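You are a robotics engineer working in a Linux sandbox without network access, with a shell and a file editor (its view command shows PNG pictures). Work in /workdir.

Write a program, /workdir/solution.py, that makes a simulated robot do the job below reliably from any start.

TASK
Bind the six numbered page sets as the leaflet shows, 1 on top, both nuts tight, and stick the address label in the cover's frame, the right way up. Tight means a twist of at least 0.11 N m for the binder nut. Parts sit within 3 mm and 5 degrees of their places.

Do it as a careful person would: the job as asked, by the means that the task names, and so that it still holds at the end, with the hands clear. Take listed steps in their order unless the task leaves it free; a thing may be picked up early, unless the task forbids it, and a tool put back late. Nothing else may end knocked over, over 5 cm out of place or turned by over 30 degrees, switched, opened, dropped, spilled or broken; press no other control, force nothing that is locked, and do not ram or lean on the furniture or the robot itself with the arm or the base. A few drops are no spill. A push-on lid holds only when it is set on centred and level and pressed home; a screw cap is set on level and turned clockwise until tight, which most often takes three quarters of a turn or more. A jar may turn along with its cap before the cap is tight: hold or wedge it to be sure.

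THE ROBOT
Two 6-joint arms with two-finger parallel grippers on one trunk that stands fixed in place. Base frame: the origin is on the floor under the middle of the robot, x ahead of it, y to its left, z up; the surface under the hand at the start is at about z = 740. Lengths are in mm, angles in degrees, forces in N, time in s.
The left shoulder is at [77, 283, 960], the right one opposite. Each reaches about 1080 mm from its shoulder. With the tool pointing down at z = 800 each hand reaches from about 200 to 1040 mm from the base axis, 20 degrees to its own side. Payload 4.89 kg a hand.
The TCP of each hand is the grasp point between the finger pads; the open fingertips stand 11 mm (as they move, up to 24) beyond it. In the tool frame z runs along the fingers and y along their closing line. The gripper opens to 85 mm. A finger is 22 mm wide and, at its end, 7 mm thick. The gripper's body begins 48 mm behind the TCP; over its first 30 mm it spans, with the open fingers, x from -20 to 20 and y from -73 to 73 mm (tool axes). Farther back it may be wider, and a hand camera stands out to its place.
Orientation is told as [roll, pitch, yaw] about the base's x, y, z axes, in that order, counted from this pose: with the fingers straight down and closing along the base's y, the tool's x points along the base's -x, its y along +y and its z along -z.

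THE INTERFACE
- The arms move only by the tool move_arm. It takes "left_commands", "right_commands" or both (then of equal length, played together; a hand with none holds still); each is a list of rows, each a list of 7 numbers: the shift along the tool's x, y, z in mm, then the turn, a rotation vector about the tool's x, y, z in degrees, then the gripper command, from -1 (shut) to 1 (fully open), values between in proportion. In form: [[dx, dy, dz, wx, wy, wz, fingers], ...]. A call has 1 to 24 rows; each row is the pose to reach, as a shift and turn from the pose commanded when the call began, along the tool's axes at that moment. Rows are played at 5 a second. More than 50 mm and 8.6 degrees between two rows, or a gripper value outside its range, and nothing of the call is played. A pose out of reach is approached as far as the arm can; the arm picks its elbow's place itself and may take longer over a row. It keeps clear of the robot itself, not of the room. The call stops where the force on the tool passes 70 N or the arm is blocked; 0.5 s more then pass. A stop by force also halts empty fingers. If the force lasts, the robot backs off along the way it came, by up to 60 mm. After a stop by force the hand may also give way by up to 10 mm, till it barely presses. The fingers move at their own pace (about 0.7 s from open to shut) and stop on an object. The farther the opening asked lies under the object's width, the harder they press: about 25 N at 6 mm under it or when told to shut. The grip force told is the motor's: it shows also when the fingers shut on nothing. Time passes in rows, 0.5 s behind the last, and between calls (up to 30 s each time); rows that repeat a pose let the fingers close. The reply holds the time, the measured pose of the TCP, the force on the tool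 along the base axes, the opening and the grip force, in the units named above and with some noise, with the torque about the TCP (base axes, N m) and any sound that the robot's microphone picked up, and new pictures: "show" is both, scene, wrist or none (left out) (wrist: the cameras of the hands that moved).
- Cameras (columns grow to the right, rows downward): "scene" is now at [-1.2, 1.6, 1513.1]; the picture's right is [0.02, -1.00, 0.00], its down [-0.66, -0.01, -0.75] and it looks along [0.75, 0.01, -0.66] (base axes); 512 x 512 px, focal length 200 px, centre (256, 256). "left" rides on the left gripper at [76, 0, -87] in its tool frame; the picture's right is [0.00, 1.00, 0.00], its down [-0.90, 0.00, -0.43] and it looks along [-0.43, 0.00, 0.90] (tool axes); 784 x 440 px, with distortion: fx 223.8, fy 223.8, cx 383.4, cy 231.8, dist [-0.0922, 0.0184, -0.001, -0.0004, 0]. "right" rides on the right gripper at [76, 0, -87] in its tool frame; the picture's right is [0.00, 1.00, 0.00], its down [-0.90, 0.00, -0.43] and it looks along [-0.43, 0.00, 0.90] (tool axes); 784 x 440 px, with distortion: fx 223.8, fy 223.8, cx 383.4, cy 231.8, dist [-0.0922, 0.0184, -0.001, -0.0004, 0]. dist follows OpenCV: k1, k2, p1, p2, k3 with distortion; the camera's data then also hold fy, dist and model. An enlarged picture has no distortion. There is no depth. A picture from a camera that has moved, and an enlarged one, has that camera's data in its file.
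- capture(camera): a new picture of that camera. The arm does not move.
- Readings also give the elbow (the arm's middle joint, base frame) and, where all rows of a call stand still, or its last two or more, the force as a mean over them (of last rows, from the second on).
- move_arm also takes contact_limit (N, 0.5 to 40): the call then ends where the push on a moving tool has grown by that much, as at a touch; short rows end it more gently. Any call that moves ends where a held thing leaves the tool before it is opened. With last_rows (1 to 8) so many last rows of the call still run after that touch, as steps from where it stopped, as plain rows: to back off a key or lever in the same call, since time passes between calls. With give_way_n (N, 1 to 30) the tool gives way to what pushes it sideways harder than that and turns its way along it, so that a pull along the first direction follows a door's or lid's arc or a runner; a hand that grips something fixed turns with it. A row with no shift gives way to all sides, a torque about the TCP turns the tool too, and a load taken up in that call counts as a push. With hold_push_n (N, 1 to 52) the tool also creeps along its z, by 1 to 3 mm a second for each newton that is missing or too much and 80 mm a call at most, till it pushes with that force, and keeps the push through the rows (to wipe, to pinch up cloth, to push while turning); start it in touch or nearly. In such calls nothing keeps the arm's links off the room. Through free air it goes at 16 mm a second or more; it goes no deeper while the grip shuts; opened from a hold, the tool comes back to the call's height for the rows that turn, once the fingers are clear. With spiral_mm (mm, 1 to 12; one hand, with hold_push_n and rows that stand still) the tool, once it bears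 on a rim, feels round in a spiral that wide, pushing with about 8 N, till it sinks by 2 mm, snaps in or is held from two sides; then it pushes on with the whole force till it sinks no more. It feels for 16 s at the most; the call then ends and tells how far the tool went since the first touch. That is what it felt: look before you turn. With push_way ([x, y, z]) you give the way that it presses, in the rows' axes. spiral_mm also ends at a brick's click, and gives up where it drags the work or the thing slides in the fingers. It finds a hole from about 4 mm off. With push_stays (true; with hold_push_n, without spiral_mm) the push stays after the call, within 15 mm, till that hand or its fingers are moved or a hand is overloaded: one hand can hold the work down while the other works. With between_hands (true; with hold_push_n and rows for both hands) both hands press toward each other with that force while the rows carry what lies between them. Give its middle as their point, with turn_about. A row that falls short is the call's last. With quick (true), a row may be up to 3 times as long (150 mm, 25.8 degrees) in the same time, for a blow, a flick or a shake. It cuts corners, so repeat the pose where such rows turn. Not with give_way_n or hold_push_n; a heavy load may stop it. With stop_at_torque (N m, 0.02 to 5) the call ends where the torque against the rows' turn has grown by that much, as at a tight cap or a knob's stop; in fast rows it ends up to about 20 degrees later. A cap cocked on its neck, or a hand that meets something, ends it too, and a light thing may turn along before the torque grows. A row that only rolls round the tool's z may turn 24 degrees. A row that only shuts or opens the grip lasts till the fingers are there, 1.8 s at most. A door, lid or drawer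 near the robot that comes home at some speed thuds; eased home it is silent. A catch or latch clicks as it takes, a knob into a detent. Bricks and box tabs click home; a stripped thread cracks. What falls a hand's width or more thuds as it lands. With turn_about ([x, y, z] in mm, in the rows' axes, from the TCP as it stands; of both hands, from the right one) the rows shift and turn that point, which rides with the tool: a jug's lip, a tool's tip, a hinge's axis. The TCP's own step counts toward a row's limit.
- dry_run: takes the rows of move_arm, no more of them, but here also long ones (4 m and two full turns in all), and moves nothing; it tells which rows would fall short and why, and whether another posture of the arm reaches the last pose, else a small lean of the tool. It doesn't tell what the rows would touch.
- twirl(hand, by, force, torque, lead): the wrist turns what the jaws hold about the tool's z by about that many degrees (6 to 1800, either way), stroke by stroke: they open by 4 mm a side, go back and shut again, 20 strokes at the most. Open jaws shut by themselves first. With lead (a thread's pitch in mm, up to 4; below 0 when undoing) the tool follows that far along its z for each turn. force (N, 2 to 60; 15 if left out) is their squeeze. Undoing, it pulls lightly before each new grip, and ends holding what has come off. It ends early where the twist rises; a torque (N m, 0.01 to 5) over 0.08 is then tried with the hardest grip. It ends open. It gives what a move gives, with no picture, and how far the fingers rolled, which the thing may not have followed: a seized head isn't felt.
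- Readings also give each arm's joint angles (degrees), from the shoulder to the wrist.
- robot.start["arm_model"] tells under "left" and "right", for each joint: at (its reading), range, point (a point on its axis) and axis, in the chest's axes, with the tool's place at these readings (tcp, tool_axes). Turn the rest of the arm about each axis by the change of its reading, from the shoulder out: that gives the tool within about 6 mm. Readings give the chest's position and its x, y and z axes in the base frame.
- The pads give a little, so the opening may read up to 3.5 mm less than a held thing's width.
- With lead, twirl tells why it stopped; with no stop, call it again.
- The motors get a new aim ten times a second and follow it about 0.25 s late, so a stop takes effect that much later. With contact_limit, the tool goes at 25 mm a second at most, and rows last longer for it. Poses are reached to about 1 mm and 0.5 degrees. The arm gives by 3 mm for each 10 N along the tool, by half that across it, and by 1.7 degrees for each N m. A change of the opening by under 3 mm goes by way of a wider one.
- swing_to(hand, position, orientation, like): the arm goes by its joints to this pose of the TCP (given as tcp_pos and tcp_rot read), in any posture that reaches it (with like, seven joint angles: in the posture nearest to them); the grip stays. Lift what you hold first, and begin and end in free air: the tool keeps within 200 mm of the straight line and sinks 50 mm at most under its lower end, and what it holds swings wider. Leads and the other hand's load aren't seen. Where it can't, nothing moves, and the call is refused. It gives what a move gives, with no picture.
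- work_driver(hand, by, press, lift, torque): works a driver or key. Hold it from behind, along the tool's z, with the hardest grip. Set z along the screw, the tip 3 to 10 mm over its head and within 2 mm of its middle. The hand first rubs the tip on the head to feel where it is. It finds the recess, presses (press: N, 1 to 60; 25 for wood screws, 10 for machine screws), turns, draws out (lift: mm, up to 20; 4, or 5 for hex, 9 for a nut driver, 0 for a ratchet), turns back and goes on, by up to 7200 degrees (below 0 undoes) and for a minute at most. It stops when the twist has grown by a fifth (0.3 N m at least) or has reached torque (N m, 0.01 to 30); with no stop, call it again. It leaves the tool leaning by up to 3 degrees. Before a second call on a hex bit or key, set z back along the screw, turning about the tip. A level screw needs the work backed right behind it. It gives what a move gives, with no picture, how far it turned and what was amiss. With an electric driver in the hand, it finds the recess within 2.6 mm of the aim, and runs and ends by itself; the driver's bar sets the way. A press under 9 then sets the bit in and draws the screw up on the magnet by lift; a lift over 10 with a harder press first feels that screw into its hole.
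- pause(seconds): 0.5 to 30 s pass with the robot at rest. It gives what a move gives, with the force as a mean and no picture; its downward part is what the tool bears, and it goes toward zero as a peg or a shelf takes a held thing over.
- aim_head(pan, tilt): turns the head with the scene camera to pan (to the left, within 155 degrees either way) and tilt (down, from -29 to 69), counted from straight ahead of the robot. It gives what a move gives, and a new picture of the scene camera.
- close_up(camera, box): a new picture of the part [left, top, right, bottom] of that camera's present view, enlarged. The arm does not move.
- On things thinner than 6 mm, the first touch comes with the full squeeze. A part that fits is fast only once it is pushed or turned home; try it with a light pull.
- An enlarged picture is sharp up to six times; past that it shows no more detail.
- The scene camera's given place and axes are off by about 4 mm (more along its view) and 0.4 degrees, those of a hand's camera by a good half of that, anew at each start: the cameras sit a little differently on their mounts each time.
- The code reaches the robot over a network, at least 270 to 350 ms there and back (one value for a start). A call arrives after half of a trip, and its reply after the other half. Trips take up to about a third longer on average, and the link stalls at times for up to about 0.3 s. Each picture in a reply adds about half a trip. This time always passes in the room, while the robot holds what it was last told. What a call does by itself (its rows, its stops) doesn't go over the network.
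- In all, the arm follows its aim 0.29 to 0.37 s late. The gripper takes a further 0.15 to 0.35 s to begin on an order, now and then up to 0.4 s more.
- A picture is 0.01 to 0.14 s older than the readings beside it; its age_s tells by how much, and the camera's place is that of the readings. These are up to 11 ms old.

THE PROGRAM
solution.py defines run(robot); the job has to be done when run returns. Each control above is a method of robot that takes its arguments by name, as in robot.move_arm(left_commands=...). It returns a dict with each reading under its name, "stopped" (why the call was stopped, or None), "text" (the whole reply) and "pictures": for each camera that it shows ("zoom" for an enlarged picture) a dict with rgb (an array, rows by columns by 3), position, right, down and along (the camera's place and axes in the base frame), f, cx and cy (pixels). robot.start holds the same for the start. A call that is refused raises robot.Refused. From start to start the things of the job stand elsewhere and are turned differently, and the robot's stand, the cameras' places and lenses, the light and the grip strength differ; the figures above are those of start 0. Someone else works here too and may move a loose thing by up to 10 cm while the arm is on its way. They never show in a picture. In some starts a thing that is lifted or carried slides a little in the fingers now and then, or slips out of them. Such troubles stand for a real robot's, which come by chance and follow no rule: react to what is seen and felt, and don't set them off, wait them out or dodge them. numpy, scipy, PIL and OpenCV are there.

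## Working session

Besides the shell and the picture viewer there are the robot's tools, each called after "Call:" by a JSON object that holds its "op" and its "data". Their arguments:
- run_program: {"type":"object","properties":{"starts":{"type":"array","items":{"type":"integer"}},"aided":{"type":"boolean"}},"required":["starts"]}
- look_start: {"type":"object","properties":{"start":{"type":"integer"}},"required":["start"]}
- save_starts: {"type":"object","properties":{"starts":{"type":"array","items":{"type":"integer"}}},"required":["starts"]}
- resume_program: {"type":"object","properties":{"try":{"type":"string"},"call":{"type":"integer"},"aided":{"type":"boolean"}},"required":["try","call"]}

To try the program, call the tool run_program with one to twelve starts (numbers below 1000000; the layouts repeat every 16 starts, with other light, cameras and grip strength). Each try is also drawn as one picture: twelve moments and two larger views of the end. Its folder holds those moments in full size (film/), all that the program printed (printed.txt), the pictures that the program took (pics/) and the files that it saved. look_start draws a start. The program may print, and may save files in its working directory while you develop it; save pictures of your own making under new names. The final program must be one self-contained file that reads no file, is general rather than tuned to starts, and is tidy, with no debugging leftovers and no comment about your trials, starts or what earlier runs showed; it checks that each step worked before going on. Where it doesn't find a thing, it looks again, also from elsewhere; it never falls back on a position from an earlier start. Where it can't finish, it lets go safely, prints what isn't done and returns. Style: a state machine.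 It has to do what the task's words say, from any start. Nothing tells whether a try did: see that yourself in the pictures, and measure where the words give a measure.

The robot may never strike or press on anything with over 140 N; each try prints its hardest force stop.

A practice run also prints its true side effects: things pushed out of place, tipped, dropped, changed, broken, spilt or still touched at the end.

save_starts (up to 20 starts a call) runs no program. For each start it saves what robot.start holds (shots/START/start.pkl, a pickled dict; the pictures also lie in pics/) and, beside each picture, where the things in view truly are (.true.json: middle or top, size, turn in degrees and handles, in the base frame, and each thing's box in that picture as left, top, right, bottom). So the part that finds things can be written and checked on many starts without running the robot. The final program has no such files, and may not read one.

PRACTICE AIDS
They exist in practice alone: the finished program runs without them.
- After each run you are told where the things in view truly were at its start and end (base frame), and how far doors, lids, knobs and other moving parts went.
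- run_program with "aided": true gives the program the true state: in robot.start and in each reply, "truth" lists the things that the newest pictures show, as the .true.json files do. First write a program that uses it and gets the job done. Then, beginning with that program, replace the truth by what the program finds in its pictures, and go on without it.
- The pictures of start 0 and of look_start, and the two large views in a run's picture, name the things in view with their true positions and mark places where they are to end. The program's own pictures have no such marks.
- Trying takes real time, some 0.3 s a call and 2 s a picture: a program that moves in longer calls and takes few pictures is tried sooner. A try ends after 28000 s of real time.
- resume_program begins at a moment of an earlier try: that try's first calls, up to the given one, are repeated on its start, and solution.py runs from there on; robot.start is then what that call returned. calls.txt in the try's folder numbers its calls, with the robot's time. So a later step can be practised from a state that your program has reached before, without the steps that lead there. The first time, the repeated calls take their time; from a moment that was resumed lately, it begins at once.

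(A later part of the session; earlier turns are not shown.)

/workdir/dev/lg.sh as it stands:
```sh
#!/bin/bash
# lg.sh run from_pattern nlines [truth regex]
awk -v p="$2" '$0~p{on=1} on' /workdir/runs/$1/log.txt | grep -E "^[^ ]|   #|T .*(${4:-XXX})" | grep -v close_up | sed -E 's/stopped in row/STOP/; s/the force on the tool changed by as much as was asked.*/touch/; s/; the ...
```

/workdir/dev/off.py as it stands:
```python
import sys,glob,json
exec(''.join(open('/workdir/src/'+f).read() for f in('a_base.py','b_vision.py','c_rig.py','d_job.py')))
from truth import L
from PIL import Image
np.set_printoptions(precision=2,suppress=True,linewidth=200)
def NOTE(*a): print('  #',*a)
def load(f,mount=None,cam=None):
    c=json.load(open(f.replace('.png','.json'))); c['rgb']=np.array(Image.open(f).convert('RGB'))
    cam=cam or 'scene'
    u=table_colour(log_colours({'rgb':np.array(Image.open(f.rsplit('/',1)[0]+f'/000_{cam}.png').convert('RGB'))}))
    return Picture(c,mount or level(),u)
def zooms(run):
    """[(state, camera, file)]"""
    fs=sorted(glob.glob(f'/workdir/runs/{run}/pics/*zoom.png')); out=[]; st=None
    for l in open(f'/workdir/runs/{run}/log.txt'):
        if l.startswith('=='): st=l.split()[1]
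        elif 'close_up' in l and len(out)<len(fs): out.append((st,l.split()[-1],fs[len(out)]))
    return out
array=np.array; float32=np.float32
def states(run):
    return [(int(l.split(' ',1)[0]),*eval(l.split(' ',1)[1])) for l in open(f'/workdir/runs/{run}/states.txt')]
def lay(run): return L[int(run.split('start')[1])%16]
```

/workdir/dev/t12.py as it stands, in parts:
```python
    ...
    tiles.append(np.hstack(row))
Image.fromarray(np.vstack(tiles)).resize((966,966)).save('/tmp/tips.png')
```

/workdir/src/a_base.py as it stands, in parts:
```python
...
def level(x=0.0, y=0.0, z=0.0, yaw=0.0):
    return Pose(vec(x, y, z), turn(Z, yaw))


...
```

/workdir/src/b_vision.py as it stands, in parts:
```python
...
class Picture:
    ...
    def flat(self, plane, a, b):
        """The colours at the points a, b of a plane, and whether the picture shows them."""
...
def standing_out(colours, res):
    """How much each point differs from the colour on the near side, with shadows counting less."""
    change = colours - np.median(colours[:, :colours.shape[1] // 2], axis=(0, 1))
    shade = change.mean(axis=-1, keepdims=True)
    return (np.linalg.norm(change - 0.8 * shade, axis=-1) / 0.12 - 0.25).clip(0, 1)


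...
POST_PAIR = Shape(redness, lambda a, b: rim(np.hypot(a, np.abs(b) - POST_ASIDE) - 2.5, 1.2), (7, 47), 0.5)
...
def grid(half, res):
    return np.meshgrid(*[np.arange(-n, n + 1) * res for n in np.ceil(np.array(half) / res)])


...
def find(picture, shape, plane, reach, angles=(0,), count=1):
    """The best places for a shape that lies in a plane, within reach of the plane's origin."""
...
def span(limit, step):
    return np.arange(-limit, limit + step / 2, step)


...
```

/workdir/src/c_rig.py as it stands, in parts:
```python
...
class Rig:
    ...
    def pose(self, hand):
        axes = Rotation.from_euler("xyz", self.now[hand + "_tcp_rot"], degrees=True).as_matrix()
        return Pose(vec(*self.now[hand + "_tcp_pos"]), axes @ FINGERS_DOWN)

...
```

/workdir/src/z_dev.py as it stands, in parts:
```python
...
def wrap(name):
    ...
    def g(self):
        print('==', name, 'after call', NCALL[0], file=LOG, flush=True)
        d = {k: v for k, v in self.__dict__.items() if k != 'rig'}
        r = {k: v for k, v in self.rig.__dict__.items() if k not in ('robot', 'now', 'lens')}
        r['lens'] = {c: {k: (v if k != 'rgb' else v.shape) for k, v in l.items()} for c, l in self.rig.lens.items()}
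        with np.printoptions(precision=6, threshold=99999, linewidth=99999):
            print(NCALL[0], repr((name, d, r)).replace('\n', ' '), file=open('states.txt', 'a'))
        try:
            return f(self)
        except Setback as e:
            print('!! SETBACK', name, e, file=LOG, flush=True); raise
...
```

Call:
{"op": "run_program", "data": {"starts": [0,1,3,7,10,14], "aided": true}}

```text
start 0: the program ran to its end; ended at 923 s after 385 calls; force stops 0; side effects: none; picture: runs/034_start0/film.png
truly, at the start (base frame, mm): red page set middle [755.0, 290.0, 839.0], turned -90.0 degrees; orange page set middle [857.0, 290.0, 851.0], turned -90.0 degrees; yellow page set middle [687.0, 290.0, 831.0], turned -90.0 degrees; green page set middle [823.0, 290.0, 847.0], turned -90.0 degrees; blue page set middle [721.0, 290.0, 835.0], turned -90.0 degrees; purple page set middle [789.0, 290.0, 843.0], turned -90.0 degrees; front cover middle [891.0, 290.0, 846.0], turned -90.0 degrees; address label middle [882.0, -410.0, 815.0], turned -88.0 degrees; clamp bar middle [695.0, -38.0, 744.0], turned -96.0 degrees; binder nut middle [956.0, -254.0, 746.0], turned -116.0 degrees; binder nut middle [714.0, -234.0, 746.0], turned 123.0 degrees; post binder middle [810.0, 0.0, 818.0], turned -90.0 degrees
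truly, at the end (base frame, mm): red page set middle [770.0, 0.0, 816.0], turned -90.0 degrees; orange page set middle [769.0, 0.0, 814.0], turned -90.0 degrees; yellow page set middle [769.0, 0.0, 811.0], turned -90.0 degrees; green page set middle [770.0, 0.0, 809.0], turned -90.0 degrees; blue page set middle [768.0, 0.0, 806.0], turned -90.0 degrees; purple page set middle [769.0, 0.0, 804.0], turned -90.0 degrees; front cover middle [779.0, 0.0, 818.0], turned -90.0 degrees; address label middle [762.0, -4.0, 820.0], turned -89.0 degrees; clamp bar middle [840.0, 0.0, 824.0], turned -90.0 degrees; binder nut middle [840.0, -40.0, 834.0], turned -172.0 degrees; binder nut middle [840.0, 40.0, 834.0], turned 84.0 degrees
pick_nut: the nut has been moved
turn_nut: move_arm was refused: row 1 steps farther than a row can; nothing moved
The binder is bound and labelled.

start 1: the program ran to its end; ended at 201 s after 92 calls; force stops 0; side effects: none; picture: runs/034_start1/film.png
truly, at the start (base frame, mm): red page set middle [805.0, 390.0, 839.0], turned -90.0 degrees; orange page set middle [907.0, 390.0, 851.0], turned -90.0 degrees; yellow page set middle [737.0, 390.0, 831.0], turned -90.0 degrees; green page set middle [873.0, 390.0, 847.0], turned -90.0 degrees; blue page set middle [771.0, 390.0, 835.0], turned -90.0 degrees; purple page set middle [839.0, 390.0, 843.0], turned -90.0 degrees; front cover middle [941.0, 390.0, 846.0], turned -90.0 degrees; address label middle [835.0, -320.0, 815.0], turned -69.0 degrees; clamp bar middle [1001.0, 58.0, 744.0], turned 109.0 degrees; binder nut middle [751.0, -170.0, 746.0], turned -49.0 degrees; binder nut middle [740.0, -15.0, 746.0], turned -126.0 degrees
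truly, at the end (base frame, mm): red page set middle [805.0, 390.0, 839.0], turned -90.0 degrees; orange page set middle [907.0, 390.0, 851.0], turned -90.0 degrees; yellow page set middle [737.0, 390.0, 831.0], turned -90.0 degrees; green page set middle [873.0, 390.0, 847.0], turned -90.0 degrees; blue page set middle [771.0, 390.0, 835.0], turned -90.0 degrees; purple page set middle [839.0, 390.0, 843.0], turned -90.0 degrees; front cover middle [941.0, 390.0, 846.0], turned -90.0 degrees; address label middle [835.0, -320.0, 815.0], turned -69.0 degrees; clamp bar middle [1001.0, 58.0, 744.0], turned 109.0 degrees; binder nut middle [751.0, -170.0, 746.0], turned -49.0 degrees; binder nut middle [740.0, -15.0, 746.0], turned -126.0 degrees
calibrate: the posts are not in sight
calibrate: the posts are not in sight
calibrate: the posts are not in sight
calibrate: the posts are not in sight
Not done: page set 6, page set 5, page set 4, page set 3, page set 2, page set 1, front cover, clamp bar, nut, nut, label

start 3: the program ran to its end; ended at 962 s after 440 calls; force stops 0; side effects: none; picture: runs/034_start3/film.png
truly, at the start (base frame, mm): red page set middle [755.0, 290.0, 839.0], turned -90.0 degrees; orange page set middle [857.0, 290.0, 851.0], turned -90.0 degrees; yellow page set middle [687.0, 290.0, 831.0], turned -90.0 degrees; green page set middle [823.0, 290.0, 847.0], turned -90.0 degrees; blue page set middle [721.0, 290.0, 835.0], turned -90.0 degrees; purple page set middle [789.0, 290.0, 843.0], turned -90.0 degrees; front cover middle [891.0, 290.0, 846.0], turned -90.0 degrees; address label middle [869.0, -389.0, 815.0], turned -84.0 degrees; clamp bar middle [921.0, -261.0, 744.0], turned -22.0 degrees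; binder nut middle [721.0, -178.0, 746.0], turned 172.0 degrees; binder nut middle [788.0, -243.0, 746.0], turned 129.0 degrees; post binder middle [810.0, 0.0, 818.0], turned -90.0 degrees
truly, at the end (base frame, mm): red page set middle [766.0, -1.0, 816.0], turned -89.0 degrees; orange page set middle [767.0, 0.0, 814.0], turned -90.0 degrees; yellow page set middle [767.0, 1.0, 811.0], turned -90.0 degrees; green page set middle [766.0, 0.0, 809.0], turned -89.0 degrees; blue page set middle [767.0, 0.0, 806.0], turned -89.0 degrees; purple page set middle [766.0, 0.0, 804.0], turned -90.0 degrees; front cover middle [776.0, 0.0, 818.0], turned -89.0 degrees; address label middle [759.0, -4.0, 819.0], turned -89.0 degrees; clamp bar middle [837.0, 1.0, 824.0], turned 91.0 degrees; binder nut middle [836.0, 41.0, 834.0], turned 115.0 degrees; binder nut middle [837.0, -39.0, 835.0], turned 77.0 degrees
thread_sheet: the left arm fell short
pick_nut: the nut has been moved
The binder is bound and labelled.

start 7: the program ran to its end; ended at 986 s after 429 calls; force stops 0; side effects: none; picture: runs/034_start7/film.png
truly, at the start (base frame, mm): red page set middle [755.0, 340.0, 839.0], turned -90.0 degrees; orange page set middle [857.0, 340.0, 851.0], turned -90.0 degrees; yellow page set middle [687.0, 340.0, 831.0], turned -90.0 degrees; green page set middle [823.0, 340.0, 847.0], turned -90.0 degrees; blue page set middle [721.0, 340.0, 835.0], turned -90.0 degrees; purple page set middle [789.0, 340.0, 843.0], turned -90.0 degrees; front cover middle [891.0, 340.0, 846.0], turned -90.0 degrees; address label middle [771.0, -290.0, 815.0], turned -98.0 degrees; clamp bar middle [705.0, 33.0, 744.0], turned 58.0 degrees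; binder nut middle [778.0, -123.0, 746.0], turned 94.0 degrees; binder nut middle [726.0, -78.0, 746.0], turned -35.0 degrees; post binder middle [810.0, 50.0, 818.0], turned -90.0 degrees
truly, at the end (base frame, mm): red page set middle [768.0, 50.0, 816.0], turned -90.0 degrees; orange page set middle [768.0, 50.0, 814.0], turned -90.0 degrees; yellow page set middle [768.0, 50.0, 811.0], turned -90.0 degrees; green page set middle [768.0, 50.0, 809.0], turned -90.0 degrees; blue page set middle [767.0, 50.0, 806.0], turned -90.0 degrees; purple page set middle [767.0, 50.0, 804.0], turned -90.0 degrees; front cover middle [777.0, 50.0, 818.0], turned -90.0 degrees; address label middle [762.0, 48.0, 819.0], turned -88.0 degrees; clamp bar middle [838.0, 50.0, 824.0], turned 90.0 degrees; binder nut middle [838.0, 90.0, 835.0], turned 63.0 degrees; binder nut middle [838.0, 10.0, 835.0], turned -141.0 degrees
The binder is bound and labelled.

start 10: the program ran to its end; ended at 85 s after 40 calls; force stops 0; side effects: none; picture: runs/034_start10/film.png
truly, at the start (base frame, mm): red page set middle [755.0, 90.0, 839.0], turned -90.0 degrees; orange page set middle [857.0, 90.0, 851.0], turned -90.0 degrees; yellow page set middle [687.0, 90.0, 831.0], turned -90.0 degrees; green page set middle [823.0, 90.0, 847.0], turned -90.0 degrees; blue page set middle [721.0, 90.0, 835.0], turned -90.0 degrees; purple page set middle [789.0, 90.0, 843.0], turned -90.0 degrees; front cover middle [891.0, 90.0, 846.0], turned -90.0 degrees; address label middle [743.0, -595.0, 815.0], turned -75.0 degrees; clamp bar middle [931.0, -78.0, 744.0], turned 104.0 degrees; binder nut middle [843.0, -450.0, 746.0], turned -95.0 degrees; binder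 nut middle [765.0, -377.0, 746.0], turned 75.0 degrees; post binder middle [810.0, -200.0, 818.0], turned -90.0 degrees
truly, at the end (base frame, mm): red page set middle [755.0, 90.0, 839.0], turned -90.0 degrees; orange page set middle [857.0, 90.0, 851.0], turned -90.0 degrees; yellow page set middle [687.0, 90.0, 831.0], turned -90.0 degrees; green page set middle [823.0, 90.0, 847.0], turned -90.0 degrees; blue page set middle [721.0, 90.0, 835.0], turned -90.0 degrees; purple page set middle [789.0, 90.0, 843.0], turned -90.0 degrees; front cover middle [891.0, 90.0, 846.0], turned -90.0 degrees; address label middle [743.0, -595.0, 815.0], turned -75.0 degrees; clamp bar middle [931.0, -78.0, 744.0], turned 104.0 degrees; binder nut middle [843.0, -450.0, 746.0], turned -95.0 degrees; binder nut middle [765.0, -377.0, 746.0], turned 75.0 degrees
calibrate: the posts are not in sight
calibrate: the posts are not in sight
calibrate: the posts are not in sight
calibrate: the posts are not in sight
Not done: page set 6, page set 5, page set 4, page set 3, page set 2, page set 1, front cover, clamp bar, nut, nut, label

start 14: the program ran to its end; ended at 83 s after 40 calls; force stops 0; side effects: none; picture: runs/034_start14/film.png
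truly, at the start (base frame, mm): red page set middle [805.0, 190.0, 839.0], turned -90.0 degrees; orange page set middle [907.0, 190.0, 851.0], turned -90.0 degrees; yellow page set middle [737.0, 190.0, 831.0], turned -90.0 degrees; green page set middle [873.0, 190.0, 847.0], turned -90.0 degrees; blue page set middle [771.0, 190.0, 835.0], turned -90.0 degrees; purple page set middle [839.0, 190.0, 843.0], turned -90.0 degrees; front cover middle [941.0, 190.0, 846.0], turned -90.0 degrees; address label middle [724.0, -498.0, 815.0], turned -78.0 degrees; clamp bar middle [945.0, -340.0, 744.0], turned 67.0 degrees; binder nut middle [702.0, -345.0, 746.0], turned 89.0 degrees; binder nut middle [807.0, -263.0, 746.0], turned -93.0 degrees; post binder middle [860.0, -100.0, 818.0], turned -90.0 degrees
truly, at the end (base frame, mm): red page set middle [805.0, 190.0, 839.0], turned -90.0 degrees; orange page set middle [907.0, 190.0, 851.0], turned -90.0 degrees; yellow page set middle [737.0, 190.0, 831.0], turned -90.0 degrees; green page set middle [873.0, 190.0, 847.0], turned -90.0 degrees; blue page set middle [771.0, 190.0, 835.0], turned -90.0 degrees; purple page set middle [839.0, 190.0, 843.0], turned -90.0 degrees; front cover middle [941.0, 190.0, 846.0], turned -90.0 degrees; address label middle [724.0, -498.0, 815.0], turned -78.0 degrees; clamp bar middle [945.0, -340.0, 744.0], turned 67.0 degrees; binder nut middle [702.0, -345.0, 746.0], turned 89.0 degrees; binder nut middle [807.0, -263.0, 746.0], turned -93.0 degrees
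calibrate: the posts are not in sight
calibrate: the posts are not in sight
calibrate: the posts are not in sight
calibrate: the posts are not in sight
Not done: page set 6, page set 5, page set 4, page set 3, page set 2, page set 1, front cover, clamp bar, nut, nut, label
```

View /workdir/runs/034_start0/film.png

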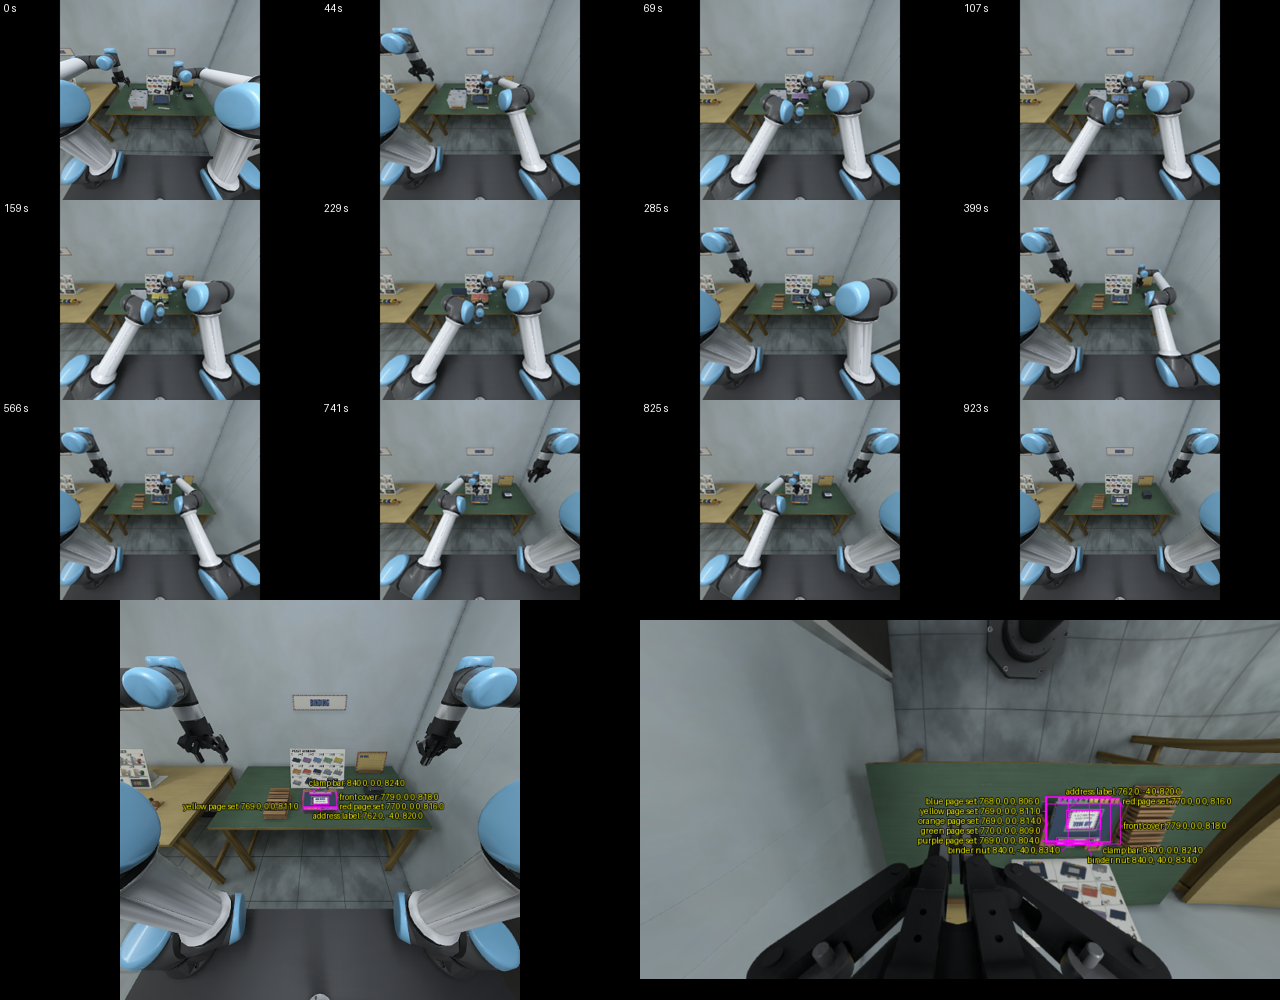

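```bash
cd /workdir; for r in 0 3 7; do echo "--- $r"; grep -E "^==|^!!|   #" runs/034_start$r/log.txt | grep -v -E "# (settled|creep|posts|holes|sheet)|(pick|thread|check)_sheet after" | cut -c1-150 | tr '\n' ';' | sed 's/   # //g; s/after call//g'; echo; done
```

```text
--- 0
== survey  0;== calibrate  6;== find_feeder  133;== pick_bar  137;clamp bar 1.953 [695.14 -37.43 747.  ] [695.6  -37.19 749.  ] 83.239;drag right [696.59 -77.91 774.27] [[  0.     0.     0.  ];clamp bar 1.951 [659.49 -99.11 747.  ] [660.19 -97.67 749.  ] 83.195;clamp bar 1.689 [659.26 -96.55 747.  ] [660.31 -97.57 749.  ] 83.154;== set_bar  157;bar in hand [ 1.14 -1.62  0.  ] 0.031;sunk -0.401 [-0.47 -1.11 17.1 ];331.1, 1150.0];sunk 16.505 [ 0.3  -0.37  0.2 ];bar on 1.477 [-0.68 -0.34  0.  ] 0.0;== pick_nut  168;nut 1.942 [ 715.1  -234.05  751.  ] [ 714.92 -233.97  753.  ] 0.0;nut 0.221 [ 744.56 -250.49  751.  ] [ 741.29 -254.68  753.  ] 15.858;!! SETBACK pick_nut the nut has been moved;== recover  175;== pick_nut  177;nut 1.912 [ 956.77 -253.22  751.  ] [ 956.7  -253.21  753.  ] 0.0;nut 1.997 [ 956.36 -252.76  751.  ] [ 956.03 -252.97  753.  ] 10.537;== set_nut  188;nut in hand 0.763 [-0.91  1.3  -0.  ];sunk 3.2 [ 0.48 -0.02 -0.2 ];sunk 3.2 [ 0.48 -0.02 -0.2 ];nut on post 0.951 [0.16 0.77 0.  ];== turn_nut  197;nut on post 0.897 [ 0.28 -0.02  0.  ];== pick_nut  261;nut 1.893 [ 632.69 -247.95  751.  ] [ 632.74 -247.91  753.  ] 0.0;nut 1.879 [ 632.98 -247.7   751.  ] [ 632.07 -247.91  753.  ] 16.724;== set_nut  272;nut in hand 0.898 [0.81 1.19 0.  ];sunk 3.003 [ 0.02  0.43 -0.  ];sunk 3.003 [ 0.02  0.43 -0.  ];nut on post 0.953 [-0.14  1.35  0.  ];== turn_nut  282;!! SETBACK turn_nut move_arm was refused: row 1 steps farther than a row can; nothing moved;== recover  334;== turn_nut  337;nut on post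 0.907 [-1.11 -1.15  0.  ];== peel_label  348;label 0.756 0.62 [ 882.8  -409.13  815.  ] 1.5;label again 0.557 [5.52 0.61 0.  ] 0.0;== lay_label  362;frame 0.85 [1.4  0.73 0.  ] 0.5;corner 0.814 [-1.17 -2.85  1.5 ] 2.5;== press_label  373;== inspect  379;end 0.323 0.206 [-10.    -7.17   0.3 ] 0.0;== finish  380;
--- 3
== survey  0;== calibrate  6;!! SETBACK thread_sheet the left arm fell short;== recover  125;== find_feeder  152;== pick_bar  155;clamp bar 1.956 [ 921.38 -260.59  747.  ] [ 920.92 -260.5   749.  ] -22.432;clamp bar 1.884 [ 920.05 -259.98  747.  ] [ 921.08 -260.77  749.  ] -22.444;== set_bar  166;bar in hand [0.12 2.98 0.  ] -0.429;sunk 0.588 [-0.33 -0.03 16.11];-317.9, 1124.6];sunk 17.141 [ 1.13  1.91 -0.44];bar on 1.39 [0.65 1.21 0.  ] 0.0;== pick_nut  180;nut 1.94 [ 788.68 -242.21  751.  ] [ 788.32 -242.26  753.  ] 0.0;nut 1.995 [ 788.15 -242.32  751.  ] [ 787.5  -242.32  753.  ] 13.714;== set_nut  198;nut in hand 0.8 [0.15 1.56 0.  ];sunk 4.0 [-0.69  0.55 -1.  ];sunk 4.0 [-0.69  0.55 -1.  ];nut on post 0.927 [-1.16  1.19  0.  ];== turn_nut  208;nut on post 0.915 [-2.25 -0.79  0.  ];== pick_nut  271;nut 1.91 [ 721.21 -177.4   751.  ] [ 720.94 -177.24  753.  ] 0.0;nut 0.003 [ 751.74 -191.5   751.  ] [ 753.31 -196.91  753.  ] 20.168;!! SETBACK pick_nut the nut has been moved;== recover  285;== pick_nut  287;nut 1.877 [ 698.17 -236.78  751.  ] [ 698.15 -236.76  753.  ] 0.0;nut 1.892 [ 698.49 -236.33  751.  ] [ 697.6 -236.8  753. ] 16.021;== set_nut  307;nut in hand 0.901 [-1.18  1.52  0.  ];sunk 3.496 [ 0.48 -0.15 -0.5 ];sunk 3.496 [ 0.48 -0.15 -0.5 ];nut on post 0.935 [0.9  1.45 0.  ];== turn_nut  316;nut on post 0.949 [-2.37 -4.02  0.  ];== peel_label  404;label 0.808 0.654 [ 869.15 -387.94  815.  ] 5.0;label again 0.549 [5.82 1.27 0.  ] 0.0;== lay_label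  418;frame 0.88 [0.18 2.35 0.  ] -1.0;corner 0.797 [-1.03 -2.39  1.5 ] 1.0;== press_label  429;== inspect  435;end 0.305 0.221 [-10.    -2.79   0.3 ] 0.0;== finish  436;
--- 7
== survey  0;== calibrate  6;== find_feeder  167;== pick_bar  170;clamp bar 1.765 [701.03  29.16 747.  ] [703.89  32.55 749.  ] 58.078;drag left [698.78  14.22 774.27] [[  0.     0.     0.  ];clamp bar 1.938 [690.15 -34.25 747.  ] [690.77 -34.44 749.  ] 57.887;clamp bar 1.797 [688.96 -35.17 747.  ] [690.92 -34.43 749.  ] 57.962;== set_bar  189;bar in hand [-0.2  -0.29  0.  ] 0.062;sunk 14.299 [ 0.   -1.07  2.4 ];sunk 14.299 [ 0.   -1.07  2.4 ];bar on 1.428 [-0.49 -1.06  0.  ] 0.0;== pick_nut  201;nut 1.928 [725.2 -77.7 751. ] [725.11 -77.63 753.  ] 0.0;nut 1.994 [725.05 -76.98 751.  ] [724.83 -78.03 753.  ] 72.238;== set_nut  212;nut in hand 0.882 [-0.85  1.47 -0.  ];sunk 0.104 [0.34 0.11 2.9 ];91.8, 1150.3];sunk 3.302 [ 0.18 -2.7  -0.3 ];nut on post 0.944 [ 0.15 -1.61  0.  ];== turn_nut  225;nut on post 0.942 [-1.    0.63  0.  ];== pick_nut  312;nut 1.969 [ 777.58 -122.48  751.  ] [ 777.47 -122.49  753.  ] 0.0;nut 1.999 [ 777.13 -124.47  751.  ] [ 776.78 -123.83  753.  ] -67.094;== set_nut  324;nut in hand 0.739 [-1.06 -1.77 -0.  ];sunk 2.904 [ 0.57 -0.2   0.1 ];sunk 2.904 [ 0.57 -0.2   0.1 ];nut on post 0.926 [ 0.35 -2.01  0.  ];== turn_nut  335;nut on post 0.934 [-0.42 -0.62  0.  ];== peel_label  393;label 0.846 0.638 [ 770.51 -288.7   815.  ] -8.5;label again 0.559 [ 5.46 -1.96  0.  ] 0.0;== lay_label  407;frame 0.891 [0.83 1.31 0.  ] -0.5;corner 0.791 [-0.04 -0.97  1.5 ] 2.0;== press_label  418;== inspect  424;end 0.367 0.257 [-8.88 -1.66  0.3 ] 1.5;== finish  425;
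```

```bash
cd /workdir; dev/lg.sh 034_start0 '== peel_label' 60 'label|bar'; cat runs/034_start0/pics/$(ls runs/034_start0/pics | grep zoom.json | tail -12 | head -1); echo; dev/lg.sh 034_start3 '^11[6-9] ' 14
```

```text
== peel_label after call 348
349 832.5 l 15 [555.8 417.9 1219.3] [-0.4 -0.3 0.3] F [0.6 0.2 0.6] T [-0.02 0.02 -0.01] w 38.4 
350 836.0 r 12 [861.4 -408.2 921.7] [-15.0 0.2 90.6] F [-0.1 -0.2 0.5] T [0.02 0.03 0.0] w 85.1 
   # label 0.756 0.62 [ 882.8  -409.13  815.  ] 1.5
353 840.0 r 7 [773.2 -457.4 915.8] [-71.9 -0.2 91.5] F [0.1 0.1 -0.5] T [0.02 0.04 0.01] w 24.2 
354 841.4 r 2 [788.0 -456.5 870.9] [-72.1 -0.2 91.5] F [0.9 -0.1 0.3] T [-0.04 -0.02 -0.01] w 24.2 
   # label again 0.557 [5.52 0.61 0.  ] 0.0
356 843.4 r 2 [797.5 -455.4 825.8] [-72.1 -0.2 91.5] F [-0.4 0.0 0.0] T [-0.01 -0.03 0.06] w 24.2 
357 845.5 r 5 [843.5 -454.5 825.9] [-72.0 -0.2 91.5] F [0.0 -0.2 -0.3] T [0.02 0.03 -0.01] w 24.2 
358 847.3 r 2 [843.3 -454.6 825.1] [-71.9 -0.1 91.5] F [-0.4 -1.0 -0.7] T [-0.09 0.13 0.08] w 0.7 
      T address label (882.0 -410.0 819.0) -88.0 0 [815.0 823.0]
359 848.8 r 2 [843.4 -454.3 826.0] [-71.6 0.4 91.5] F [1.5 0.1 -8.5] T [-0.28 0.3 -0.01] w 0.9 
360 850.4 r 2 [842.8 -455.3 832.4] [-72.3 0.0 91.5] F [-0.6 0.0 0.3] T [0.01 0.0 0.01] w 0.5 
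      T address label (881.0 -411.0 823.0) -88.0 10 [815.0 830.0]
      T label feeder (931.0 -408.0 777.0) -88.0 0 [740.0 815.0]
361 852.3 r 4 [843.5 -454.7 837.4] [-72.2 -0.1 91.5] F [0.0 0.3 -0.2] T [-0.02 0.01 0.04] w 0.5 
      T address label (882.0 -411.0 825.0) -88.0 16 [815.0 836.0]
362 854.6 r 6 [842.9 -454.6 895.4] [-72.2 -0.1 91.5] F [0.8 0.1 0.0] T [0.02 -0.03 0.0] w 0.5 
      T address label (878.0 -412.0 875.0) -84.0 27 [855.0 896.0]
== lay_label after call 362
363 860.1 l 22 [762.0 20.2 924.6] [8.8 15.1 -178.5] F [0.0 -0.4 0.7] T [0.0 -0.05 -0.03] w 85.1 
      T address label (878.0 -412.0 875.0) -83.0 27 [854.0 896.0]
   # frame 0.85 [1.4  0.73 0.  ] 0.5
365 864.3 r 12 [753.4 -44.1 876.2] [-72.2 0.0 91.9] F [0.1 0.1 -0.7] T [-0.02 -0.05 -0.02] w 0.5 
      T address label (788.0 0.0 856.0) -83.0 27 [835.0 876.0]
366 866.7 r 7 [755.5 -46.5 836.4] [-72.2 0.0 92.0] F [0.8 0.0 -0.5] T [0.0 -0.05 -0.02] w 0.5 
      T address label (794.0 -2.0 827.0) -87.0 10 [819.0 834.0]
   # corner 0.814 [-1.17 -2.85  1.5 ] 2.5
368 871.0 l 10 [795.6 19.9 860.7] [12.3 0.1 -119.8] F [0.0 0.1 -0.2] T [-0.01 0.0 -0.01] w 0.0 
369 873.6 l 7 [795.9 20.0 844.4] [12.4 0.1 -119.8] F [1.2 0.0 0.7] T [-0.02 0.0 0.0] w 0.0 STOP 7 (left hand): touch
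      T address label (794.0 -2.0 827.0) -88.0 14 [819.0 834.0]
370 875.9 l 6 [795.9 19.9 844.1] [12.5 0.0 -119.8] F [-1.8 1.8 7.6] T [-0.05 0.06 -0.05] w 0.0 
      T address label (794.0 -2.0 827.0) -88.0 13 [819.0 834.0]
371 878.1 r 2 [755.7 -46.5 837.7] [-72.3 0.0 91.9] F [0.6 -0.7 2.9] T [-0.01 -0.03 0.0] w 3.5 
      T address label (794.0 -2.0 828.0) -88.0 8 [819.0 837.0]
      T clamp bar (871.0 1.0 823.0) -90.0 0 [819.0 828.0]
372 881.0 r 9 [730.9 -47.5 844.6] [-72.2 0.0 91.9] F [-0.1 0.3 0.2] T [0.01 0.03 -0.02] w 4.9 
      T address label (794.0 -3.0 820.0) -89.0 1 [819.0 821.0]
373 883.0 r 5 [650.8 -170.8 930.9] [-72.2 0.0 92.0] F [-0.3 0.2 0.4] T [-0.02 0.04 0.0] w 4.9 
      T address label (794.0 -3.0 820.0) -89.0 0 [819.0 820.0]
== press_label after call 373
374 888.9 l 24 [808.6 -19.9 843.9] [12.2 0.0 -119.8] F [-2.4 0.1 4.3] T [-0.03 0.03 -0.01] w 0.0 
      T address label (784.0 -6.0 820.0) -89.0 0 [819.0 820.0]
      T clamp bar (862.0 -2.0 824.0) -90.0 0 [819.0 828.0]
375 893.4 l 17 [795.4 -38.9 843.2] [12.2 0.0 -119.8] F [-4.1 -0.8 5.2] T [-0.03 0.1 -0.01] w 0.0 
      T address label (762.0 -6.0 820.0) -89.0 0 [819.0 820.0]
      T clamp bar (839.0 -2.0 824.0) -90.0 0 [819.0 828.0]
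376 899.2 l 24 [769.5 36.0 843.7] [12.7 -0.1 -120.0] F [-4.6 -5.6 9.0] T [-0.09 -0.03 -0.03] w 0.0 
      T address label (737.0 -2.0 803.0) -90.0 23 [789.0 817.0]
      T clamp bar (807.0 0.0 837.0) -91.0 23 [829.0 846.0]
377 902.7 l 12 [799.4 42.6 843.2] [12.1 0.1 -119.3] F [5.5 1.4 9.3] T [-0.02 -0.11 0.06] w 0.0 
      T address label (762.0 -4.0 820.0) -89.0 0 [819.0 820.0]
      T clamp bar (840.0 0.0 823.0) -90.0 0 [819.0 828.0]
378 904.4 l 3 [792.4 34.7 909.2] [11.5 -0.1 -119.9] F [-0.1 -0.2 0.2] T [0.01 -0.02 0.02] w 0.0 
      T clamp bar (840.0 0.0 824.0) -90.0 0 [819.0 828.0]
379 907.0 l 8 [762.4 18.6 927.7] [8.9 15.5 -178.8] F [1.0 -0.1 -0.5] T [-0.01 -0.02 -0.01] w 85.1 
== inspect after call 379
   # end 0.323 0.206 [-10.    -7.17   0.3 ] 0.0
== finish after call 380
381 910.8 l 8 [749.8 23.3 1040.9] [8.9 15.4 -178.7] F [-1.3 0.2 0.1] T [0.0 -0.01 -0.01] w 85.1 
{"position": [-1.5, 0.1, 1512.6], "right": [0.0008, -1.0, 0.0], "down": [-0.6692, -0.0005, -0.7431], "along": [0.7431, 0.0006, -0.6692], "f": 881.1, "cx": 139.0, "cy": 273.7, "age_s": 0.041}
116 226.0 l 6 [736.8 -2.6 862.3] [-77.6 -0.2 89.8] F [-2.8 0.8 1.8] T [0.01 -0.24 0.05] w 2.8 
117 228.2 l 2 [709.1 -2.0 877.3] [-75.6 -0.2 90.1] F [-0.7 -0.5 -0.4] T [-0.01 0.04 0.01] w 2.5 
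   # posts [ 0.44 -0.02  0.  ] 79.867
   # holes [ 0.11 -0.04 -0.03] -0.142
119 230.0 l 1 [729.3 -1.5 873.8] [-75.9 -0.2 90.2] F [-8.9 0.5 1.8] T [0.01 -0.12 0.11] w 2.5 
120 231.1 l 1 [733.6 -2.1 873.0] [-76.0 -0.1 90.2] F [-22.3 5.3 8.2] T [0.06 -0.04 0.16] w 2.5 
121 232.2 l 1 [735.0 -2.8 875.4] [-75.7 -0.2 90.2] F [-32.8 8.4 11.6] T [0.08 0.21 0.09] w 2.5 
122 233.4 l 1 [735.8 -3.4 876.6] [-75.6 -0.2 90.2] F [-42.7 10.4 16.0] T [0.09 0.37 0.11] w 2.5 
123 234.5 l 1 [736.3 -3.7 878.2] [-75.3 -0.3 90.2] F [-50.8 12.9 19.0] T [0.16 0.54 0.05] w 2.5 
   # settled [ 3.37  0.53 -5.22]
124 236.7 l 6 [733.2 -3.9 870.2] [-76.2 -0.2 90.3] F [-58.0 14.1 22.1] T [0.11 0.13 0.16] w 3.0 
125 238.0 l 2 [727.5 -3.7 867.8] [-76.4 -0.2 89.9] F [-9.4 0.6 1.6] T [0.02 -0.11 0.13] w 2.5 
!! SETBACK thread_sheet the left arm fell short
== recover after call 125
```

```bash
cd /workdir/dev; cat > t15.py <<'E'
from off import *
tiles=[]
for run in ('034_start1','034_start10','034_start14'):
    zs=[z for z in zooms(run) if z[0]=='calibrate']
    sts=states(run); s=[s for s in sts if s[1]=='calibrate'][0]; r=[s for s in sts if s[1]=='recover'][0]
    n=sum(1 for l in open(f'/workdir/runs/{run}/log.txt').read().split('!!')[0].split('== calibrate')[1].split('\n') if 'close_up' in l)
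    z=zs[n-1]; pic=load(z[2],None,z[1]); posts=r[2]['posts']
    rough=find(pic,POST_PAIR,posts,25,span(4,1))[0]; print(run,n,z,rough.score,rough.pose.p,rough.pose.yaw)
    a,b=grid((12,12),0.15); row=[]
    for side in(-1,1):
        c,_=pic.flat(rough.pose@level(0,40*side),a,b)
        row+=[(np.exp(c)*60).clip(0,255).astype(np.uint8), np.dstack([standing_out(c,0)*255]*3).astype(np.uint8)]
    tiles.append(np.hstack(row))
Image.fromarray(np.vstack(tiles)).resize((966,725)).save('/tmp/tips.png')
E
python3 t15.py
```

```text
034_start1 6 ('calibrate', 'right', '/workdir/runs/034_start1/pics/026_zoom.png') 0.9812324047088623 [919.17  99.43 834.3 ] 0.16340777375387971
034_start10 1 ('calibrate', 'left', '/workdir/runs/034_start10/pics/009_zoom.png') 0.8190194368362427 [ 870.45 -199.01  834.3 ] 0.0
034_start14 1 ('calibrate', 'left', '/workdir/runs/034_start14/pics/009_zoom.png') 0.5546241998672485 [919.09 -95.23 834.3 ] -3.0000000000000004
```

View /tmp/tips.png

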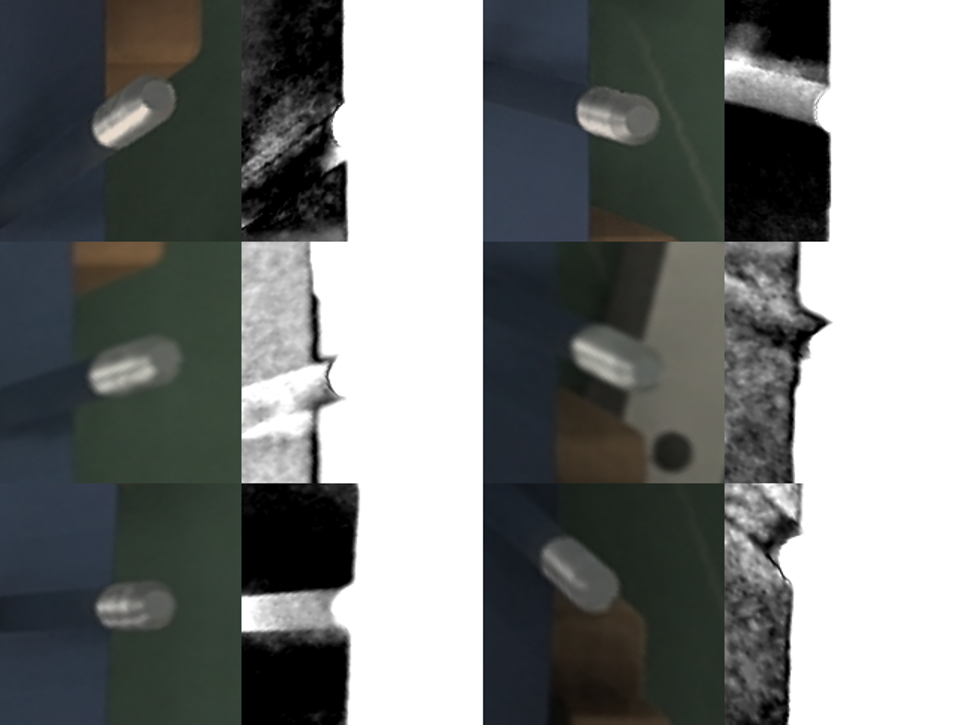

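```bash
cd /workdir; dev/lg.sh 034_start3 '^10[6-9] ' 18 'red|cover'; for r in 0 3 7; do grep -E "^== turn_nut|# creep" runs/034_start$r/log.txt | awk '/^==/{printf "\n%s: ",$5; next}{printf "%d:%.2f ",$3,$4}'; done; echo; dev/lg.sh 034_start3 '^38[0-9] ' 60 'bar' | grep -v creep | tail -22 | cut -c1-130
```

```text
   # posts [-0.26 -0.2   0.  ] 79.969
   # holes [-1.37  2.06  0.32] -0.449
107 214.0 l 1 [728.1 -3.2 873.8] [-76.7 -0.2 89.8] F [-0.6 -0.5 0.0] T [-0.02 0.04 0.01] w 2.5 
      T red page set (796.0 -3.0 858.0) -90.0 14 [837.0 879.0]
108 215.1 l 1 [735.5 -3.2 870.8] [-76.7 -0.2 89.9] F [-0.7 1.0 -0.9] T [0.0 0.01 -0.04] w 2.5 
      T red page set (803.0 -2.0 855.0) -90.0 14 [834.0 876.0]
109 216.3 l 1 [736.7 -1.9 870.6] [-76.7 -0.2 89.9] F [0.2 -0.4 -0.3] T [-0.01 0.07 -0.01] w 2.5 
      T red page set (804.0 -1.0 854.0) -90.0 14 [833.0 876.0]
   # settled [-0.33 -0.49 -0.59]
110 218.4 l 6 [735.6 -1.8 861.7] [-77.4 -0.4 89.8] F [-3.3 -0.6 3.1] T [0.12 -0.26 -0.01] w 2.5 
      T red page set (804.0 -1.0 848.0) -90.0 10 [831.0 866.0]
111 219.8 l 2 [705.8 -1.9 877.8] [-76.5 -0.2 90.1] F [0.4 1.0 -0.7] T [-0.01 0.05 0.02] w 2.3 
      T red page set (774.0 -1.0 861.0) -90.0 14 [840.0 883.0]
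      T red page set (774.0 -1.0 862.0) -90.0 14 [840.0 883.0]
   # posts [ 0.62 -0.06  0.  ] 80.063
   # holes [-0.1  -0.05  0.02] 0.162
113 221.6 l 1 [727.4 -2.4 873.5] [-76.9 -0.2 89.8] F [0.1 -0.2 -0.4] T [0.01 0.06 -0.01] w 2.3 
      T red page set (795.0 -2.0 857.0) -90.0 13 [837.0 878.0]

197: 2181:0.04 2195:0.07 2203:0.09 2211:0.15 2217:0.16 2223:0.11 2229:0.22 2235:0.25 
282: 2312:0.03 
337: 23:0.13 29:0.18 35:0.21 
208: 2203:0.06 2220:0.03 2227:0.11 2233:0.10 2239:0.15 2245:0.16 2251:0.19 2257:0.20 
316: 2261:0.05 2272:0.09 2280:0.09 2286:0.19 2292:0.18 2298:0.17 2304:0.15 2310:0.11 2316:0.11 2322:0.04 2347:0.24 2353:0.08 2360:0.11 2366:0.06 2396:0.15 2406:0.23 2412:0.17 2418:0.18 2424:0.12 2430:0.10 2436:0.06 2452:0.22 2458:0.19 
225: 2191:0.04 2209:0.12 2215:0.14 2221:0.13 2227:0.21 2233:0.20 
335: 2240:0.09 2246:0.12 2252:0.16 2258:0.20 2264:0.18 
398 861.5 l 4 [870.6 40.7 854.2] [-0.3 0.1 55.1] F [-0.8 -0.3 0.9] T [0.02 -0.05 0.0] w 23.0 
      T clamp bar (869.0 -1.0 825.0) 89.0 1 [821.0 830.0]
399 862.9 l 24 [870.2 40.5 853.5] [-0.1 0.3 44.4] F [-0.7 1.2 -0.2] T [0.01 0.0 -0.09] w 21.9 STOP 4 (left hand): the torque grew 
      T clamp bar (868.0 -1.0 825.0) 89.0 1 [820.0 829.0]
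400 864.6 l 4 [871.8 40.6 853.8] [-0.2 -0.2 38.7] F [0.1 -2.9 -0.8] T [-0.04 -0.01 0.16] w 22.9 
      T clamp bar (869.0 -2.0 825.0) 89.0 1 [820.0 830.0]
401 866.4 l 4 [871.7 40.7 854.7] [-0.3 -0.2 32.7] F [2.5 -0.8 -0.1] T [-0.02 -0.02 0.13] w 23.7 
      T clamp bar (868.0 -2.0 826.0) 88.0 1 [821.0 831.0]
402 869.0 l 2 [871.8 40.9 853.7] [-0.3 -0.2 32.7] F [-0.4 0.4 -0.2] T [0.01 0.01 -0.01] w 38.3 
403 870.3 l 2 [871.1 41.4 909.1] [-0.3 -0.2 32.7] F [1.0 0.4 -0.1] T [-0.03 0.01 0.01] w 38.3 
   # nut on post 0.949 [-2.37 -4.02  0.  ]
== peel_label after call 404
405 874.8 l 15 [557.5 420.1 1217.0] [-0.3 -0.6 0.0] F [-0.2 -0.2 0.6] T [0.0 -0.01 0.01] w 38.3 
406 878.4 r 12 [836.6 -392.1 921.9] [-14.9 0.0 92.1] F [0.1 0.0 -0.1] T [-0.02 0.03 -0.01] w 85.1 
   # label 0.808 0.654 [ 869.15 -387.94  815.  ] 5.0
409 882.1 r 7 [764.4 -441.6 916.9] [-71.7 0.3 94.9] F [0.2 -0.4 0.0] T [-0.02 0.0 0.02] w 24.2 
410 883.4 r 2 [779.3 -440.1 869.4] [-72.4 -0.2 94.9] F [-0.2 0.7 0.3] T [-0.01 -0.01 0.01] w 24.2 
   # label again 0.549 [5.82 1.27 0.  ] 0.0
412 885.2 r 2 [790.3 -439.2 823.1] [-72.4 -0.2 95.0] F [0.5 0.6 0.0] T [0.0 0.0 0.02] w 24.2 
413 887.2 r 5 [834.2 -435.5 824.2] [-72.3 -0.2 95.0] F [-0.5 -0.4 0.2] T [-0.01 -0.01 0.0] w 24.2 
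414 889.1 r 2 [834.2 -435.9 824.2] [-72.4 -0.2 94.9] F [0.3 -0.6 0.9] T [0.0 -0.02 0.01] w 0.5 
415 890.5 r 2 [834.3 -435.6 825.0] [-71.8 0.1 94.8] F [-1.6 0.0 -6.8] T [-0.2 0.23 -0.04] w 0.5 
```

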